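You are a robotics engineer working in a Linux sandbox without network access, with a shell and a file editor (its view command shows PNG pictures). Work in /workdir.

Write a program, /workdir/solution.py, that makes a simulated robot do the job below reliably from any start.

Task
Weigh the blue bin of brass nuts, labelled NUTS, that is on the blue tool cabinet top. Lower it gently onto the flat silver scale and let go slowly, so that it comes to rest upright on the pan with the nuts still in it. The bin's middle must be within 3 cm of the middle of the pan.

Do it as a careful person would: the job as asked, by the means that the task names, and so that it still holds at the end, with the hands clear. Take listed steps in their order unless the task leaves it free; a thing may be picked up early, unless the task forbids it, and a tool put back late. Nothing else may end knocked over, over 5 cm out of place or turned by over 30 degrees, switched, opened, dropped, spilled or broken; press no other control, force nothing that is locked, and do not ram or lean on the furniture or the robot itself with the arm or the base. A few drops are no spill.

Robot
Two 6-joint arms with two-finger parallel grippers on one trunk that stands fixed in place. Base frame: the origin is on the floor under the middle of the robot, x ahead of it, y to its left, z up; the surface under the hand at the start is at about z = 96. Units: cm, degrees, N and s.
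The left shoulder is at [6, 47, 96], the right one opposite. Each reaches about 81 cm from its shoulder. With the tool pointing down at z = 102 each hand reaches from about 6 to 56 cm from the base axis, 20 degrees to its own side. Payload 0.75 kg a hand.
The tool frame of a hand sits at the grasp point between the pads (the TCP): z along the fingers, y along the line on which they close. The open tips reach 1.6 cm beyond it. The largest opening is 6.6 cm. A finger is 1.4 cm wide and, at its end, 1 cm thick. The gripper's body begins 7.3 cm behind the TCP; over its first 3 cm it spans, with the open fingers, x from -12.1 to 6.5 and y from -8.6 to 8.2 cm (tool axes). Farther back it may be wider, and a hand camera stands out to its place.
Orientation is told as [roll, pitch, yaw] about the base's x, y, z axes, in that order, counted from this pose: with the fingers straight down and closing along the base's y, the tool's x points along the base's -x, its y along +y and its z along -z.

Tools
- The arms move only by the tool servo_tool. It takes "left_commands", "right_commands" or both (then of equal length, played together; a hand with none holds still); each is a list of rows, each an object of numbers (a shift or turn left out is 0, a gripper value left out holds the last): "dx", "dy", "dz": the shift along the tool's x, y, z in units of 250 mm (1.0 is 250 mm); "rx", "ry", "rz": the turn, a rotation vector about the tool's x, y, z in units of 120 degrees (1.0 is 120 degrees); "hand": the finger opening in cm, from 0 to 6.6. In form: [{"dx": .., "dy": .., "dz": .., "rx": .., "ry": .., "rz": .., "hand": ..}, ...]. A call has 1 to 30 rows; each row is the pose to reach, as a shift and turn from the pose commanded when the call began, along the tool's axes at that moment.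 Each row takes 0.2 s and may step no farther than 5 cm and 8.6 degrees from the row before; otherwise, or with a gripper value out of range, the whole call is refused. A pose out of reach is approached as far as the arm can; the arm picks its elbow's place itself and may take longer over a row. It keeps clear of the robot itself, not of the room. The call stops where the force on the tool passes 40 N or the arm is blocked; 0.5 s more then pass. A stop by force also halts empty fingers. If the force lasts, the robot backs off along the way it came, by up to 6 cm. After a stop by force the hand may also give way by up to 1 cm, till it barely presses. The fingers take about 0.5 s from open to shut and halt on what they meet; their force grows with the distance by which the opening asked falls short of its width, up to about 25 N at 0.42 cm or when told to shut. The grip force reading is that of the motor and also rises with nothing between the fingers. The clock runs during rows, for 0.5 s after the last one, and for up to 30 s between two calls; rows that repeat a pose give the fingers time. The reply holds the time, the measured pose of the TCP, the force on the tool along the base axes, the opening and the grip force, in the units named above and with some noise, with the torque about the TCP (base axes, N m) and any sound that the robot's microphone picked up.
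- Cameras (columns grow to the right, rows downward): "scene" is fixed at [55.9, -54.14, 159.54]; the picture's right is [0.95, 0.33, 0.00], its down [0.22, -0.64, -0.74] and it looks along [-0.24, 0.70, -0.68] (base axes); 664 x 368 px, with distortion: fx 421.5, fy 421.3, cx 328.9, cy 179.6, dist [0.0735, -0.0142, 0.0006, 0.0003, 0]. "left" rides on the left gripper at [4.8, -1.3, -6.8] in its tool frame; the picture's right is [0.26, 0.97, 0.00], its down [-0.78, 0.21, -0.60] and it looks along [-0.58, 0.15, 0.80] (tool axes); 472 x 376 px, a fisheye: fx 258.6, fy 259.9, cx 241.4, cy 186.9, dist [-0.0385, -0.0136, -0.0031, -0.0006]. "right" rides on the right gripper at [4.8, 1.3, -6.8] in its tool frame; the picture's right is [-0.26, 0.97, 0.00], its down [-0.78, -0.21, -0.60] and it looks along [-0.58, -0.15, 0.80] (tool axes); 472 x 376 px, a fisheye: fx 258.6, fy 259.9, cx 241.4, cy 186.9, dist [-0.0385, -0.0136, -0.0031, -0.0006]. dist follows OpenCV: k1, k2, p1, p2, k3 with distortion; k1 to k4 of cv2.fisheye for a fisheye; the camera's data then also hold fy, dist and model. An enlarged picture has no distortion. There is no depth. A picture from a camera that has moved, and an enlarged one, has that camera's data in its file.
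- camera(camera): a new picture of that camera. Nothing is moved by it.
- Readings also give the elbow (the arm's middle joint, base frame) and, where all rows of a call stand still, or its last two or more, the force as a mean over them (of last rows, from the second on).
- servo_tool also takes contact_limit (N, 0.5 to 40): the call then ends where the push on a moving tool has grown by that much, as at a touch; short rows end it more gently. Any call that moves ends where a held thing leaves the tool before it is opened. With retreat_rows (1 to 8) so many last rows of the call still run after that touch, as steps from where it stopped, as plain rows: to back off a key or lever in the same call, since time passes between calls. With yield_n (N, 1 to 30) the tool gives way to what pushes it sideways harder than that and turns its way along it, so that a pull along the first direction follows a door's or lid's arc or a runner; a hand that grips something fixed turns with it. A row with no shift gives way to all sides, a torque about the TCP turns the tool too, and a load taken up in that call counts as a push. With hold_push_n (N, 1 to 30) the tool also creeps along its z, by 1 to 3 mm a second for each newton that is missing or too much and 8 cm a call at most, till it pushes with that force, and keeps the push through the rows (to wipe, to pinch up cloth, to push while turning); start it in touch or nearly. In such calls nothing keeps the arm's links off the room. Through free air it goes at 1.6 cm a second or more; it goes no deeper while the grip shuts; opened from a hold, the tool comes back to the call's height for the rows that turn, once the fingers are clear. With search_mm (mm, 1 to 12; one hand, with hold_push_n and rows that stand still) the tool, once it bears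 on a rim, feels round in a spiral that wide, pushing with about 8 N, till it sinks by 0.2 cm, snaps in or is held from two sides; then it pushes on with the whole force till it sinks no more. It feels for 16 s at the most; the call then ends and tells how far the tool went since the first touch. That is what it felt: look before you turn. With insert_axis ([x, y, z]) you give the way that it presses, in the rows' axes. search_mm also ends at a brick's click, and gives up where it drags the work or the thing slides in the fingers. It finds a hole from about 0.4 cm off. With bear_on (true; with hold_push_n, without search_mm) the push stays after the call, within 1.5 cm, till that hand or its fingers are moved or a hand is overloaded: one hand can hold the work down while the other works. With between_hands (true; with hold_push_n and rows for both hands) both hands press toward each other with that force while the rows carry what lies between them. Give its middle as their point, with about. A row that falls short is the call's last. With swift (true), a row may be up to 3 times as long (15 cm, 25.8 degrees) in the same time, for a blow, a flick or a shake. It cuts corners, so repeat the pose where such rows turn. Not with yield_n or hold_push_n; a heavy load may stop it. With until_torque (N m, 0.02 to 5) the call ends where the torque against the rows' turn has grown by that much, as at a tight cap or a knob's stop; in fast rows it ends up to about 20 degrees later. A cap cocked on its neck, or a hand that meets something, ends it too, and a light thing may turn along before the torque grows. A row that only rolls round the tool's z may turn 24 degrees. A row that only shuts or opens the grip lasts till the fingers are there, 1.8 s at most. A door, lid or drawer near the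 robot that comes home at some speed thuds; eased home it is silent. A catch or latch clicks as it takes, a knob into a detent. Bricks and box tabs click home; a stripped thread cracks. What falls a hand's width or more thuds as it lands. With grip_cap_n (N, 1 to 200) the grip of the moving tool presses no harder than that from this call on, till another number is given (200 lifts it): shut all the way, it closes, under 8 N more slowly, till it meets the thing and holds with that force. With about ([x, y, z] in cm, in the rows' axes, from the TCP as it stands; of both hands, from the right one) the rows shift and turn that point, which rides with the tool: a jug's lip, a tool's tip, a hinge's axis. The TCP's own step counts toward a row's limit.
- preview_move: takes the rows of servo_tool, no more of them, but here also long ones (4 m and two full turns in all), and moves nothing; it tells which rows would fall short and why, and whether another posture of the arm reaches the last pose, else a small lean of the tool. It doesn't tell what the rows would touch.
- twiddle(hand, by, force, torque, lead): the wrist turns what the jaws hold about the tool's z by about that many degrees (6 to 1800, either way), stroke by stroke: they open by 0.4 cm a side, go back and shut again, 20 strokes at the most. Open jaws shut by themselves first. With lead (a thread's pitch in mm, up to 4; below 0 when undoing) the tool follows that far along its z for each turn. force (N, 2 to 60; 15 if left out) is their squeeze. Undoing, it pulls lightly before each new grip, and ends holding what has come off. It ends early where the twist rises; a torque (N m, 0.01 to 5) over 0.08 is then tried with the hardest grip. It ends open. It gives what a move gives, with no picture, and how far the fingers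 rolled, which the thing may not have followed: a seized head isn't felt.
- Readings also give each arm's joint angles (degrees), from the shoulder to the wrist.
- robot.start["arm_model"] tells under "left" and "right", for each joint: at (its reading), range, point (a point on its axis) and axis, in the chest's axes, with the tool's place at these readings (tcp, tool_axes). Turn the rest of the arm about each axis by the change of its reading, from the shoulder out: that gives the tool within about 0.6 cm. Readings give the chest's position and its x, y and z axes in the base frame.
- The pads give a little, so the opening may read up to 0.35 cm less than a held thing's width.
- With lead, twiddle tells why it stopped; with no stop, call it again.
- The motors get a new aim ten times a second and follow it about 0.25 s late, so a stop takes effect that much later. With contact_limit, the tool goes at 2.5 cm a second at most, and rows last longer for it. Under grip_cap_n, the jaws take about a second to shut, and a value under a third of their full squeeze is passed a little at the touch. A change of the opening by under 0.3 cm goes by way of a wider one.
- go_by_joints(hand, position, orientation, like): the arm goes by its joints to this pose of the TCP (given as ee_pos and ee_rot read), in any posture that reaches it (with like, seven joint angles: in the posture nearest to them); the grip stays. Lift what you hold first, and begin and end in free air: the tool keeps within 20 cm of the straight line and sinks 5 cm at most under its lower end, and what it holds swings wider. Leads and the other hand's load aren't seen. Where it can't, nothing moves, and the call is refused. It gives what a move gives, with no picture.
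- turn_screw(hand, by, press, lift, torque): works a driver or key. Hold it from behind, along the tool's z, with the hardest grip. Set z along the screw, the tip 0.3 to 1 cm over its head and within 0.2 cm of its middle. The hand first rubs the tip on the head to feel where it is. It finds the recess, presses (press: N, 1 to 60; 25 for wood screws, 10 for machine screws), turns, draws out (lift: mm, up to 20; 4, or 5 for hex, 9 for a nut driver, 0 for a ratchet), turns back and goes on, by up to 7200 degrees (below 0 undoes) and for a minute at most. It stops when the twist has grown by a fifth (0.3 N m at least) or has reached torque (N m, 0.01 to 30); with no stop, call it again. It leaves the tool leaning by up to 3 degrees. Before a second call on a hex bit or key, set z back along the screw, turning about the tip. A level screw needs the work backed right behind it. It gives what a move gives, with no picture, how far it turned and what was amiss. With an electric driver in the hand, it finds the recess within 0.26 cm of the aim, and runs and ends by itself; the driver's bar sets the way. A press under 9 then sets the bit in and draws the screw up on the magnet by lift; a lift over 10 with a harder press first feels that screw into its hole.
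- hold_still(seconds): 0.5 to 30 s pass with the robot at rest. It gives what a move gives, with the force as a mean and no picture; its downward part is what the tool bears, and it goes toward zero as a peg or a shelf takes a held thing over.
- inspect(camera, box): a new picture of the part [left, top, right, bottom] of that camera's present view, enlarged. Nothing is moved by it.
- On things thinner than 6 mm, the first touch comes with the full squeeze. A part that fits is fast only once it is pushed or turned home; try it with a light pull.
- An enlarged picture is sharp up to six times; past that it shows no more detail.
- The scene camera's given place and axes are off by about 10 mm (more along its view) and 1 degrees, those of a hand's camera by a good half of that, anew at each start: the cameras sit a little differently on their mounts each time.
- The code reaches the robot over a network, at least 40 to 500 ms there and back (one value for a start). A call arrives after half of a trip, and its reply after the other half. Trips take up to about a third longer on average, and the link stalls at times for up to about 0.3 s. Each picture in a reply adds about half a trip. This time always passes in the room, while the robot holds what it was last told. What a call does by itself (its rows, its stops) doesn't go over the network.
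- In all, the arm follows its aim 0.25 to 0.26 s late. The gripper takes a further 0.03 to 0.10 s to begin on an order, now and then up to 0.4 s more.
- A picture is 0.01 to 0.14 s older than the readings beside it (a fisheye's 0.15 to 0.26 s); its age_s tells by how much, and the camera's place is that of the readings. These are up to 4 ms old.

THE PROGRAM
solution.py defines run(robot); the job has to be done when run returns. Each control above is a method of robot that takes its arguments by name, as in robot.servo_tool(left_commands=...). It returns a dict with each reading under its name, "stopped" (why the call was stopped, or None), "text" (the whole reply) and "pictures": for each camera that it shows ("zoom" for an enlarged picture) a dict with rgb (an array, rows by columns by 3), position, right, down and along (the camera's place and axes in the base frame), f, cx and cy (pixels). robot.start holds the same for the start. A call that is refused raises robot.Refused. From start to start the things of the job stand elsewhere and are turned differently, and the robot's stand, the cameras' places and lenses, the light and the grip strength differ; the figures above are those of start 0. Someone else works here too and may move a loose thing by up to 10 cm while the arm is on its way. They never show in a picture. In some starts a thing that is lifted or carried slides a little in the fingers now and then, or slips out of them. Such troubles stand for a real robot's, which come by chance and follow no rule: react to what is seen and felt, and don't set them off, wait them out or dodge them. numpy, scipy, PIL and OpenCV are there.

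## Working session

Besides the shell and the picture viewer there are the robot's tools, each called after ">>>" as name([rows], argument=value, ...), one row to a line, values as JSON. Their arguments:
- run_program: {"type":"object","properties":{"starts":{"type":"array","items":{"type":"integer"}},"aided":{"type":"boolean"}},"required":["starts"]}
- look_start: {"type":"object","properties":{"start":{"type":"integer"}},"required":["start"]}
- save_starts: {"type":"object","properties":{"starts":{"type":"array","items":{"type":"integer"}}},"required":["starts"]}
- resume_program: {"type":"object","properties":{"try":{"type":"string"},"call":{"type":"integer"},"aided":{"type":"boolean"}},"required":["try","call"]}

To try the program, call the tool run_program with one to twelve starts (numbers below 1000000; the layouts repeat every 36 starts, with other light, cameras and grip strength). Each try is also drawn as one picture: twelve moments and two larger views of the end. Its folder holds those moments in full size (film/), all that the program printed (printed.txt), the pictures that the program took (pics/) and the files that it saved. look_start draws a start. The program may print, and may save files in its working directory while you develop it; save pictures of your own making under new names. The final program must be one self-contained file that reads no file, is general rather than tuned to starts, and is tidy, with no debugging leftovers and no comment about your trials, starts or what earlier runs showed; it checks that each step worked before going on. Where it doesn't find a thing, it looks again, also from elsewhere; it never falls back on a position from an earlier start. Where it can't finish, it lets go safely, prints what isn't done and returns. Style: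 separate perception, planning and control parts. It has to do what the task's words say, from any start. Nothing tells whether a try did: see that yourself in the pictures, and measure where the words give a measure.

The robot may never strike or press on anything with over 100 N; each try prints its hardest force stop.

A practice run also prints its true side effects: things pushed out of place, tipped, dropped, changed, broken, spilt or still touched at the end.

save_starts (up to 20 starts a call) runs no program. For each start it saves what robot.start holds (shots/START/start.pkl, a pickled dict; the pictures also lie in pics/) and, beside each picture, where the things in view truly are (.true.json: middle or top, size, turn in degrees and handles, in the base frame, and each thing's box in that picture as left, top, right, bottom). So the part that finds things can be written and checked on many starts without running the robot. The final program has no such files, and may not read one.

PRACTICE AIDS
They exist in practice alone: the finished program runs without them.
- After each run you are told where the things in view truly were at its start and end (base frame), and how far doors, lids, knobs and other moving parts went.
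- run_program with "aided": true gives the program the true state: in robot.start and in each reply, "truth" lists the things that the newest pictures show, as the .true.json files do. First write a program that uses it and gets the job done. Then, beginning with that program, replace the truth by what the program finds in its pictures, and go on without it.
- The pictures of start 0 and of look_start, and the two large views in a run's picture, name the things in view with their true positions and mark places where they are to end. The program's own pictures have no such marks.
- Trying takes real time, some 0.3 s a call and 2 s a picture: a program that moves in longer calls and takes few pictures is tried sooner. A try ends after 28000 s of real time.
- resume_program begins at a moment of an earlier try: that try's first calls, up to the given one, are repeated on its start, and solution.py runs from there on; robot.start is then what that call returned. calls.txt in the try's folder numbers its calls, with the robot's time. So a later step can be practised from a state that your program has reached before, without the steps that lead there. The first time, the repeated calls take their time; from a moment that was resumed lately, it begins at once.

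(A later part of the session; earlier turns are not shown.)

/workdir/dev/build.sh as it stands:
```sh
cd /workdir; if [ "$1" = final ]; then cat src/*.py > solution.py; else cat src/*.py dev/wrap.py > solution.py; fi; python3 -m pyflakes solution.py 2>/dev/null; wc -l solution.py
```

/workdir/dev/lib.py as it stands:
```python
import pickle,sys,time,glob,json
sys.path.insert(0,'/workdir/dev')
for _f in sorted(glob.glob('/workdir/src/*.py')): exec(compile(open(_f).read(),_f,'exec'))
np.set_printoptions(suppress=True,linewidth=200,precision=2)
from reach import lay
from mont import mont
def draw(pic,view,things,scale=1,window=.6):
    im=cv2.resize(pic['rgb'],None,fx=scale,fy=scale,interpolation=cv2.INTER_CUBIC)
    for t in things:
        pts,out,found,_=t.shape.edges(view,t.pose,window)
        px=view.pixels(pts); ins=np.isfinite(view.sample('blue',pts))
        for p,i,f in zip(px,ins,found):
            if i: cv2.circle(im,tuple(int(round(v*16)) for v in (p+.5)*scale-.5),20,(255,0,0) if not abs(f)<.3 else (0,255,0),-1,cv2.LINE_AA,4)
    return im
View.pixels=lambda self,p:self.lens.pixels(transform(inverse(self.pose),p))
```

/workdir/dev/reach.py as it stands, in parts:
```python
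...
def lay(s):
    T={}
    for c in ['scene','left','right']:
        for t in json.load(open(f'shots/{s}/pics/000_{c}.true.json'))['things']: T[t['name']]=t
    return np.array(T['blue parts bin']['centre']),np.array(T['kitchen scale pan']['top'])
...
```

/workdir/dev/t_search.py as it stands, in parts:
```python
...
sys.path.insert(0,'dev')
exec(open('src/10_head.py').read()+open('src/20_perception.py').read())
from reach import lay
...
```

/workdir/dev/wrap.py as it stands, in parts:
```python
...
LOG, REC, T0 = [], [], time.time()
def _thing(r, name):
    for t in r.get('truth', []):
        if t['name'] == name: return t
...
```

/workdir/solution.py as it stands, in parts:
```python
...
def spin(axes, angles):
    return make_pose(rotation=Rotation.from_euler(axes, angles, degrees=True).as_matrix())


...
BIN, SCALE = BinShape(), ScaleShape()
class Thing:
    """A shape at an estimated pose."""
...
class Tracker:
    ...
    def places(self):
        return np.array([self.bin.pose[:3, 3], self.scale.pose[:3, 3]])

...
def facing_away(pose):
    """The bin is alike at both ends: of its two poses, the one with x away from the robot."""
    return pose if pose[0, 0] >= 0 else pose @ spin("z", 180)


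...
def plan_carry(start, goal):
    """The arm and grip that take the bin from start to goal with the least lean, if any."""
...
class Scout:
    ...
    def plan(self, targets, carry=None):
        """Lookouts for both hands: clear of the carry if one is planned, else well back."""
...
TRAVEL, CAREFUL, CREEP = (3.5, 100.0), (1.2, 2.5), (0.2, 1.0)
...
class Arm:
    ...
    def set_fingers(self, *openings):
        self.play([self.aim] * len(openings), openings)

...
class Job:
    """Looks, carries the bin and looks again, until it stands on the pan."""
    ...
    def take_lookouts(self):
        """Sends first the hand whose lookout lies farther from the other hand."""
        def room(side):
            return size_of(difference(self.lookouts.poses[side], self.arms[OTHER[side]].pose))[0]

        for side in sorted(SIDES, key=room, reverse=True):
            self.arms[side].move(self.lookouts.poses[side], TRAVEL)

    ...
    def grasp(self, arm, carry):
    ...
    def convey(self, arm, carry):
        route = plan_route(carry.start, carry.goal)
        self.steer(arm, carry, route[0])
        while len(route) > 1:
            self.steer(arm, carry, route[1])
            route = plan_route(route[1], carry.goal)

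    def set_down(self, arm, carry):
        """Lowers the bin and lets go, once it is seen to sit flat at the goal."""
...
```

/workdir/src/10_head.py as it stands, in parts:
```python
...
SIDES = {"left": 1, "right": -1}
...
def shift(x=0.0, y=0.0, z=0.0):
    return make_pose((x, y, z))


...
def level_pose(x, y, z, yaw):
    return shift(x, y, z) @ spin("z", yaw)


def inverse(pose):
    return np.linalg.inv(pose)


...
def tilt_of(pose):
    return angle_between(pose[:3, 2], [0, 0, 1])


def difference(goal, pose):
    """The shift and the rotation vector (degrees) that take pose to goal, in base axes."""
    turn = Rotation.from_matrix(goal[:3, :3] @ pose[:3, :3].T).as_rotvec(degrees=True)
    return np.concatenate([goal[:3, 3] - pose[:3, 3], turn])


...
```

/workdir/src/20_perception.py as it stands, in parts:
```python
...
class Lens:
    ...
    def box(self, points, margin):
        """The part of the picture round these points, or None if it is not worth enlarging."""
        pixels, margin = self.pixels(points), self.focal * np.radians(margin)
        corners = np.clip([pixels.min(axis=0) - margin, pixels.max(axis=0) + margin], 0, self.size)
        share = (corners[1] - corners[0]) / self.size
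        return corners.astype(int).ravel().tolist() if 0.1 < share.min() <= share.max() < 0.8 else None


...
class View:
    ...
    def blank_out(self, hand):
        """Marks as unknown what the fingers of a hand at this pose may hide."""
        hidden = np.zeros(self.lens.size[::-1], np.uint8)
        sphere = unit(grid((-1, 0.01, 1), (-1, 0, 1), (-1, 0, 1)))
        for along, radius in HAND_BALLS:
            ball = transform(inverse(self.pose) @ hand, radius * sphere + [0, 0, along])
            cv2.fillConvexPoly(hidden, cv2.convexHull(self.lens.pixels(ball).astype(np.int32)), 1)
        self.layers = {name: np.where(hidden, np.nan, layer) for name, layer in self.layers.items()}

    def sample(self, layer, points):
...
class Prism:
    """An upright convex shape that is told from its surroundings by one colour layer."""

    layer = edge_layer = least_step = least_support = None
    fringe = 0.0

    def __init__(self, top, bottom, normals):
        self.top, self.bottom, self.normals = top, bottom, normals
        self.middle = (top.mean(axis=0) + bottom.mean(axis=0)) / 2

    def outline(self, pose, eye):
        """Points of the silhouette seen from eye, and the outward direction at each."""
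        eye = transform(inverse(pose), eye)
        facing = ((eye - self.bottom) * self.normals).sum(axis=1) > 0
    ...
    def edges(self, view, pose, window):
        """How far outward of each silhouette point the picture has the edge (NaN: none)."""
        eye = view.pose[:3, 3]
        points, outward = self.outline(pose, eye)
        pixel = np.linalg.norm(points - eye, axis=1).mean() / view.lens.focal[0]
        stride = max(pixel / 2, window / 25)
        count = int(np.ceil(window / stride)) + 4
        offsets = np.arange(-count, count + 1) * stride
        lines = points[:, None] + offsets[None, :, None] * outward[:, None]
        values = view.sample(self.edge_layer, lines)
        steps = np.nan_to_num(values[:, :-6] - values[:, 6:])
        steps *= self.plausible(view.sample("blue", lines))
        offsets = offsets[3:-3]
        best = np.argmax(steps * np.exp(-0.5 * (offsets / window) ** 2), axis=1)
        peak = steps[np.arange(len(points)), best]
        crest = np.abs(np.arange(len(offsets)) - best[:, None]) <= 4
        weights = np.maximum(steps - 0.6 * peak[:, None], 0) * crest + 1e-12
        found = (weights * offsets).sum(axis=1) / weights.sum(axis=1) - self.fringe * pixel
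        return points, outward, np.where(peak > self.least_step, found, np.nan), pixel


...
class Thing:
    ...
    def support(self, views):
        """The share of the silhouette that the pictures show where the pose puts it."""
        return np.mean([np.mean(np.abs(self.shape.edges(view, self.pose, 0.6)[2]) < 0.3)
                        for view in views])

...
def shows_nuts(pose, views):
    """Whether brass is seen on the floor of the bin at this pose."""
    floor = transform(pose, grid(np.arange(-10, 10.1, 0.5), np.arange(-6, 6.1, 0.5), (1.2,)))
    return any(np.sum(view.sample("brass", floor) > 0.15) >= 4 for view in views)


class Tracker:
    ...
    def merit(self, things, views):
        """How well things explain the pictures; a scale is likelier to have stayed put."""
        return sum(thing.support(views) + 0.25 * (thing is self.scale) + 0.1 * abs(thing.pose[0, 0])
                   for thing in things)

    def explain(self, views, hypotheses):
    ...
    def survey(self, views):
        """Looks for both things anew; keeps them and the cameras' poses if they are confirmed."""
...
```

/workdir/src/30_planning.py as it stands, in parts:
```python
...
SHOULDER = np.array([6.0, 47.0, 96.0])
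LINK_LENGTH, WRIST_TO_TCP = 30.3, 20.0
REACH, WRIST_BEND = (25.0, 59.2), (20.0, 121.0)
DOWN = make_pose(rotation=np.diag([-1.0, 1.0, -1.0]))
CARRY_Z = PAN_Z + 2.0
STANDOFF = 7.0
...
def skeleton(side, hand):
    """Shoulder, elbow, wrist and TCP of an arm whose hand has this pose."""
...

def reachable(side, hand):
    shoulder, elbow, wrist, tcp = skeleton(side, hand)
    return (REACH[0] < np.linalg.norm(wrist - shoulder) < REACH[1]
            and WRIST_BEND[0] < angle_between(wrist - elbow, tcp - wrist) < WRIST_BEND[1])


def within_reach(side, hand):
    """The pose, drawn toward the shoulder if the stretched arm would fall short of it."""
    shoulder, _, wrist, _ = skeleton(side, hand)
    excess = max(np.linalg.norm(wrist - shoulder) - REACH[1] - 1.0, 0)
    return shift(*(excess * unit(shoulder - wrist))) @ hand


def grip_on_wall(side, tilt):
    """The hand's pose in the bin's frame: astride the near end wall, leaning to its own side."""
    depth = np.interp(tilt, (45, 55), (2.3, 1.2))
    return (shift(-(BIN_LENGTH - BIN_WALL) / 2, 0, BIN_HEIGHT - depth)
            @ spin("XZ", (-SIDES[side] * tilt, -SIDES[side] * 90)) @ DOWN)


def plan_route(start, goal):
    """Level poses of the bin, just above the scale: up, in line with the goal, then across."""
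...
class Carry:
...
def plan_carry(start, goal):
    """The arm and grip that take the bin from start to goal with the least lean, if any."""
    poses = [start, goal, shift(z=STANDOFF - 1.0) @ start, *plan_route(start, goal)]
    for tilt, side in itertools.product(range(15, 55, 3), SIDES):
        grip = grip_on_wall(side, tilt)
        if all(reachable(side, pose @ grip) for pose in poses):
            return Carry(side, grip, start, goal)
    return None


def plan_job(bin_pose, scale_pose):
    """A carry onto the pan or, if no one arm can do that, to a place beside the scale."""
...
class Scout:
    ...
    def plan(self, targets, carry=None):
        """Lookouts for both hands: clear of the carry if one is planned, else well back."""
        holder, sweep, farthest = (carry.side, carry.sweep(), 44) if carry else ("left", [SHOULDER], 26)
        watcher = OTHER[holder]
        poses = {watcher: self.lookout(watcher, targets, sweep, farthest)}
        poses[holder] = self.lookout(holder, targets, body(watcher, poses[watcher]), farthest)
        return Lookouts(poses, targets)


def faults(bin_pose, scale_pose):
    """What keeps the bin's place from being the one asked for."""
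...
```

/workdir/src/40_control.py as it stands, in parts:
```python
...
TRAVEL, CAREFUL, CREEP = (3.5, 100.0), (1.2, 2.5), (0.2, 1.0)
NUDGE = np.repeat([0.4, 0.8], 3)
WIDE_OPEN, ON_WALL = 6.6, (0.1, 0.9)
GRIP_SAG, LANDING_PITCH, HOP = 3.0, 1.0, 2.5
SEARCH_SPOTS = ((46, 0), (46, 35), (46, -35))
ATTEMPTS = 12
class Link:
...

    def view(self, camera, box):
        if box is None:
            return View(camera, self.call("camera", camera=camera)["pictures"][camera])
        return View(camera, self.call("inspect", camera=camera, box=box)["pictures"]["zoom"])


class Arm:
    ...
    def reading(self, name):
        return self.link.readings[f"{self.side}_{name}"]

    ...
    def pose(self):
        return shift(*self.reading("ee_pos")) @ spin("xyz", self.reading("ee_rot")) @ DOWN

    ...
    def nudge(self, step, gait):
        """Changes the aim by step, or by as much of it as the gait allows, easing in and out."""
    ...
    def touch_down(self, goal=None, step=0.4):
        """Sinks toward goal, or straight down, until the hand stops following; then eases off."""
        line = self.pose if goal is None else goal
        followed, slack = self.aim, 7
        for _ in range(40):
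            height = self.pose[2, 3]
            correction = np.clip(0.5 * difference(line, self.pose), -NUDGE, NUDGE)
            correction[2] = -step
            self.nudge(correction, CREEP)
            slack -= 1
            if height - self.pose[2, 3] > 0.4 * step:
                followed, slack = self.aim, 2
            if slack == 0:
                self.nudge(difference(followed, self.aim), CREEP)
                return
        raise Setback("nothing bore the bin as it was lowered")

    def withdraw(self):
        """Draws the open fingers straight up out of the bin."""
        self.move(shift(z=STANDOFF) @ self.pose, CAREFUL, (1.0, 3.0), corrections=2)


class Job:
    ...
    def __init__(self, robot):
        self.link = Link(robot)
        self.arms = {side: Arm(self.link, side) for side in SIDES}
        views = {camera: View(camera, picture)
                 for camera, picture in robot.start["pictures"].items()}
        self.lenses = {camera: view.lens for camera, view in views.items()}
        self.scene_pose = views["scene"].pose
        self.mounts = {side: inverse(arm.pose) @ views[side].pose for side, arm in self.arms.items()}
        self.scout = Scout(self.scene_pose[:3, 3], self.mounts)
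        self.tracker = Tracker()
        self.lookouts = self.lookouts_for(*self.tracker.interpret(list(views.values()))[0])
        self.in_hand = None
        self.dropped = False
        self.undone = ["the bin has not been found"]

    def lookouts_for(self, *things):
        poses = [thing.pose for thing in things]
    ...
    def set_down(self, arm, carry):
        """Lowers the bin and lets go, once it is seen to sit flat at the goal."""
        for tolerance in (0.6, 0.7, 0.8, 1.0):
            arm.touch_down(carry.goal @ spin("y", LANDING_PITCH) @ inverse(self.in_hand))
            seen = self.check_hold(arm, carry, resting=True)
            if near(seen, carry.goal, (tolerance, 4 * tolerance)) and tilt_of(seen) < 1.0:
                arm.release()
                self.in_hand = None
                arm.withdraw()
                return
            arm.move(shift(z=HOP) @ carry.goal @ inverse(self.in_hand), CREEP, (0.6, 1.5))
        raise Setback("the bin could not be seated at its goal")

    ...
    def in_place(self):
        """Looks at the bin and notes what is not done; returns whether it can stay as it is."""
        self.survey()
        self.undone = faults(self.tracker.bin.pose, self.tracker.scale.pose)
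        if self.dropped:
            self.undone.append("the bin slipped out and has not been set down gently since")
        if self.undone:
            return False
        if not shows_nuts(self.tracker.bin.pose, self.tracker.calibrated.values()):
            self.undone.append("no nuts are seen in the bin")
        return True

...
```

```bash
cd /workdir; cp -r src old/src_v2; python3 - <<'E'
import re
def sub(f,a,b):
    s=open(f).read(); assert s.count(a)==1,(f,a,s.count(a)); open(f,'w').write(s.replace(a,b))
H,P,L,C=['src/10_head.py','src/20_perception.py','src/30_planning.py','src/40_control.py']
# perception tidy
sub(P,'''        return corners.astype(int).ravel().tolist() if 0.1 < share.min() <= share.max() < 0.8 else None
''','''        if share.min() < 0.1 or share.max() > 0.8:
            return None
        return corners.astype(int).ravel().tolist()
''')
sub(P,'''    layer = edge_layer = least_step = least_support = None
    fringe = 0.0
''','''    layer = edge_layer = least_step = least_support = None
''')
sub(P," / weights.sum(axis=1) - self.fringe * pixel"," / weights.sum(axis=1)")
sub(P,'''        self.layers = {name: np.where(hidden, np.nan, layer) for name, layer in self.layers.items()}
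''','''        for layer in self.layers.values():
            layer[hidden > 0] = np.nan
''')
sub(P,'''        return sum(thing.support(views) + 0.25 * (thing is self.scale) + 0.1 * abs(thing.pose[0, 0])
                   for thing in things)
''','''        return sum(thing.support(views) + 0.25 * (thing is self.scale)
                   + 0.1 * abs(thing.pose[0, 0]) for thing in things)
''')
sub(P,'''        """How well things explain the pictures; a scale is likelier to have stayed put."""''',
'''        """How well things explain the pictures. A scale is likelier to have stayed put, and
        things are likelier to face the robot than to stand crosswise."""''')
# planning
sub(L,'''REACH, WRIST_BEND = (25.0, 59.2), (20.0, 121.0)
''','''REACH, EASY_REACH, WRIST_BEND = (25.0, 59.2), 56.0, (20.0, 121.0)
''')
sub(L,'''def reachable(side, hand):
    shoulder, elbow, wrist, tcp = skeleton(side, hand)
    return (REACH[0] < np.linalg.norm(wrist - shoulder) < REACH[1]
''','''def stretch(side, hand):
    shoulder, _, wrist, _ = skeleton(side, hand)
    return np.linalg.norm(wrist - shoulder)


def reachable(side, hand):
    shoulder, elbow, wrist, tcp = skeleton(side, hand)
    return (REACH[0] < np.linalg.norm(wrist - shoulder) < REACH[1]
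''')
sub(L,'''    excess = max(np.linalg.norm(wrist - shoulder) - REACH[1] - 1.0, 0)
''','''    excess = max(stretch(side, hand) - REACH[1] - 1.0, 0)
''')
sub(L,'''    """The arm and grip that take the bin from start to goal with the least lean, if any."""
    poses = [start, goal, shift(z=STANDOFF - 1.0) @ start, *plan_route(start, goal)]
    for tilt, side in itertools.product(range(15, 55, 3), SIDES):
        grip = grip_on_wall(side, tilt)
        if all(reachable(side, pose @ grip) for pose in poses):
            return Carry(side, grip, start, goal)
    return None
''','''    """The arm and grip that take the bin from start to goal, if any. The hand leans no more
    than it takes to keep the arm well bent, since a stretched arm moves in jerks."""
    poses = [start, goal, shift(z=STANDOFF - 1.0) @ start, *plan_route(start, goal)]
    best, least_cost = None, np.inf
    for tilt, side in itertools.product(range(15, 55, 3), SIDES):
        grip = grip_on_wall(side, tilt)
        strain = max(stretch(side, pose @ grip) for pose in poses) - EASY_REACH
        cost = tilt + 3 * max(tilt - 45, 0) + 8 * max(strain, 0)
        if cost < least_cost and all(reachable(side, pose @ grip) for pose in poses):
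            best, least_cost = Carry(side, grip, start, goal), cost
    return best
''')
sub(L,'''        holder, sweep, farthest = (carry.side, carry.sweep(), 44) if carry else ("left", [SHOULDER], 26)
''','''        holder, sweep, farthest = "left", [SHOULDER], 26
        if carry:
            holder, sweep, farthest = carry.side, carry.sweep(), 44
''')
# control
sub(C,'''WIDE_OPEN, ON_WALL = 6.6, (0.1, 0.9)
''','''WIDE_OPEN, ON_WALL = 6.6, (0.1, 0.9)
FIRM_TOUCH = 18.0
''')
sub(C,'''        followed, slack = self.aim, 7
        for _ in range(40):
            height = self.pose[2, 3]
            correction = np.clip(0.5 * difference(line, self.pose), -NUDGE, NUDGE)
            correction[2] = -step
            self.nudge(correction, CREEP)
            slack -= 1
            if height - self.pose[2, 3] > 0.4 * step:
                followed, slack = self.aim, 2
            if slack == 0:
                self.nudge(difference(followed, self.aim), CREEP)
                return
''','''        stalls, patience = 0, 7
        for _ in range(40):
            height = self.pose[2, 3]
            correction = np.clip(0.5 * difference(line, self.pose), -NUDGE, NUDGE) * (stalls == 0)
            correction[2] = -step
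            self.nudge(correction, CREEP)
            followed = (height - self.pose[2, 3]) / step
            stalls, patience = (0, 4) if followed > 0.35 else (stalls + 1, patience)
            if stalls == patience or (followed < 0.6 and self.reading("force")[2] > FIRM_TOUCH):
                self.nudge(difference(shift(z=step * stalls / 2), np.eye(4)), CREEP)
                return
''')
sub(C,'''        self.mounts = {side: inverse(arm.pose) @ views[side].pose for side, arm in self.arms.items()}
''','''        self.mounts = {side: inverse(self.arms[side].pose) @ views[side].pose for side in SIDES}
''')
sub(C,'''        self.dropped = False
        self.undone = ["the bin has not been found"]
''','''        self.dropped = False
        self.overhead_views = []
        self.undone = []
''')
sub(C,'''                arm.withdraw()
                return
''','''                arm.withdraw()
                self.overhead_views = [self.link.view(arm.side)]
                return
''')
sub(C,"    def view(self, camera, box):","    def view(self, camera, box=None):")
sub(C,'''        self.survey()
        self.undone = faults(''','''        self.undone = ["the bin's place could not be checked"]
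        self.survey()
        self.undone = faults(''')
sub(C,'''        if not shows_nuts(self.tracker.bin.pose, self.tracker.calibrated.values()):
''','''        views = [*self.overhead_views, *self.tracker.calibrated.values()]
        if not shows_nuts(self.tracker.bin.pose, views):
''')
s=open(H).read().rstrip('\n')+'\n'; open(H,'w').write(s)
E
cat src/*.py | awk 'length>100{print NR": "length": "$0}'; head -5 src/20_perception.py | cat -A | head -4
cat > dev/t_carry.py <<'E'
exec(open('/workdir/dev/lib.py').read())
for s in range(36):
    b,pan=lay(s); B,S=level_pose(*b[:2],96,0),level_pose(*pan[:2],97.8,0)
    c=plan_job(B,S)
    print(s,c.side[0],round(tilt_of(c.grip@DOWN)),round(max(stretch(c.side,p@c.grip) for p in [shift(z=6)@c.start,shift(z=2)@c.goal]),1),end=' | ')
E
python3 dev/t_carry.py
```

```text
$
$
# -------------------------------------------------------------- perception$
$
0 l 45 57.4 | 1 l 24 56.4 | 2 r 45 58.8 | 3 l 15 46.5 | 4 l 45 58.3 | 5 l 45 57.0 | 6 l 45 59.2 | 7 r 48 58.9 | 8 r 18 55.7 | 9 r 36 55.8 | 10 r 24 55.9 | 11 l 45 58.2 | 12 l 45 56.7 | 13 l 51 59.1 | 14 l 15 52.6 | 15 l 27 55.9 | 16 l 45 58.4 | 17 l 27 56.2 | 18 r 45 56.6 | 19 l 21 56.2 | 20 l 45 59.0 | 21 l 36 55.8 | 22 l 24 56.3 | 23 l 27 56.1 | 24 l 45 58.0 | 25 l 21 56.4 | 26 r 15 49.9 | 27 l 15 47.4 | 28 r 45 56.8 | 29 l 24 56.2 | 30 l 30 56.2 | 31 l 45 58.7 | 32 r 27 56.0 | 33 r 45 56.7 | 34 l 36 56.3 | 35 l 15 53.7 | 
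```

```bash
cd /workdir; cat > dev/hack_tpl.py <<'E'


# ---- development disturbances (not part of the final program)
CASES = __CASES__
STATE = {}
_steer = Job.steer
def steer(self, arm, carry, pose):
    _steer(self, arm, carry, pose)
    kind, arg = STATE['case']
    left = np.linalg.norm((pose[:3, 3] - carry.goal[:3, 3])[:2])
    if STATE.get('done') or STATE.get('pre'): return
    if kind == 'drop' and left < arg:
        STATE['done'] = 1; LOG.append('** drop')
        arm.set_fingers(1.5, 1.5, 1.5, 1.5); arm.nudge(np.array([0, 0, 2.5, 0, 0, 0.]), TRAVEL); arm.set_fingers(0, 0, 0)
    if kind == 'slide' and left < arg:
        STATE['done'] = 1; LOG.append('** slide')
        arm.set_fingers(0.9, 0.9, 0, 0, 0)
    if kind == 'scale' and left < arg[0]:
        STATE['done'] = 1; LOG.append('** scale')
        M = shift(*arg[1:]); self.tracker.scale = Thing(SCALE, M @ self.tracker.scale.pose); carry.goal = M @ carry.goal
Job.steer = steer
_move_bin = Job.move_bin
def move_bin(self):
    kind, arg = STATE['case']
    if kind == 'spoof' and not STATE.get('done'):
        LOG.append('** spoof'); STATE['done'] = 1
        self.tracker.bin = Thing(BIN, shift(*arg) @ self.tracker.bin.pose)
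        carry = plan_job(self.tracker.bin.pose, self.tracker.scale.pose)
        self.grasp(self.arms[carry.side], carry)
    _move_bin(self)
Job.move_bin = move_bin
_run2 = run
def run(robot):
    b = _thing(robot.start, 'blue parts bin')['centre']
    STATE['case'] = kind, arg = min(CASES, key=lambda c: np.hypot(c[0][0] - b[0], c[0][1] - b[1]))[1:]
    print('case', kind, arg)
    if kind == 'move':
        STATE['pre'] = 1
        job = Job(robot); job.survey()
        start = facing_away(job.tracker.bin.pose)
        carry = plan_carry(start, shift(*arg[:2]) @ start @ spin('z', arg[2]))
        job.lookouts = job.scout.plan(job.tracker.places(), carry); job.survey()
        start = facing_away(job.tracker.bin.pose)
        carry = plan_carry(start, shift(*arg[:2]) @ start @ spin('z', arg[2]))
        arm = job.arms[carry.side]
        job.grasp(arm, carry); job.convey(arm, carry); job.set_down(arm, carry)
        job.take_lookouts(); STATE['pre'] = 0; LOG.append('** moved')
        robot.start.update({k: v for k, v in job.link.readings.items() if k != 'pictures'})
        robot.start['pictures'] = {c: robot.camera(camera=c)['pictures'][c] for c in ('scene', 'left', 'right')}
    _run2(robot)
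E
cat > dev/mkhack.py <<'E'
import sys,glob
sys.path.insert(0,'/workdir/dev')
from reach import lay
cases=eval(sys.argv[1])
C=[([float(x) for x in lay(s%36)[0][:2]],*c) for s,c in cases.items()]
open('solution.py','w').write(''.join(open(f).read() for f in sorted(glob.glob('src/*.py')))+open('dev/wrap.py').read()+open('dev/hack_tpl.py').read().replace('__CASES__',repr(C)))
for s in cases: print(s,lay(s%36))
E
python3 dev/mkhack.py "{36:('drop',14),37:('drop',8),38:('drop',16),39:('slide',16),40:('slide',3),41:('spoof',(-6,7)),43:('move',(0,10,0)),45:('move',(-3,9,20)),50:('move',(5,3,-25)),51:('scale',(16,5,-6)),54:('spoof',(5,-7)),62:('drop',3)}"; python3 -m pyflakes solution.py
```

```text
36 (array([ 39. ,  18.5, 100.4]), array([ 41.8, -14.4,  97.8]))
37 (array([ 39.5,  29.8, 100.4]), array([41.8, -5.6, 97.8]))
38 (array([ 40.2,  14.4, 100.4]), array([ 41.8, -17.4,  97.8]))
39 (array([ 43.8,  32. , 100.4]), array([41.8, 13.3, 97.8]))
40 (array([ 48.8,  15.7, 100.4]), array([51.8, -7.2, 97.8]))
41 (array([ 42.4,  13.7, 100.4]), array([ 41.8, -13.8,  97.8]))
43 (array([ 44.6,  13.2, 100.4]), array([ 41.8, -21.4,  97.8]))
45 (array([ 43.6,   4.9, 100.4]), array([ 41.8, -31.1,  97.8]))
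50 (array([ 42.7,  38.8, 100.4]), array([41.8,  3. , 97.8]))
51 (array([ 46. ,  34. , 100.4]), array([46.8, -2. , 97.8]))
54 (array([ 48.7,   6.2, 100.4]), array([ 46.8, -24.2,  97.8]))
62 (array([ 55.7, -46.6, 100.4]), array([ 46.8, -63.9,  97.8]))
python3.13: No module named pyflakes
```

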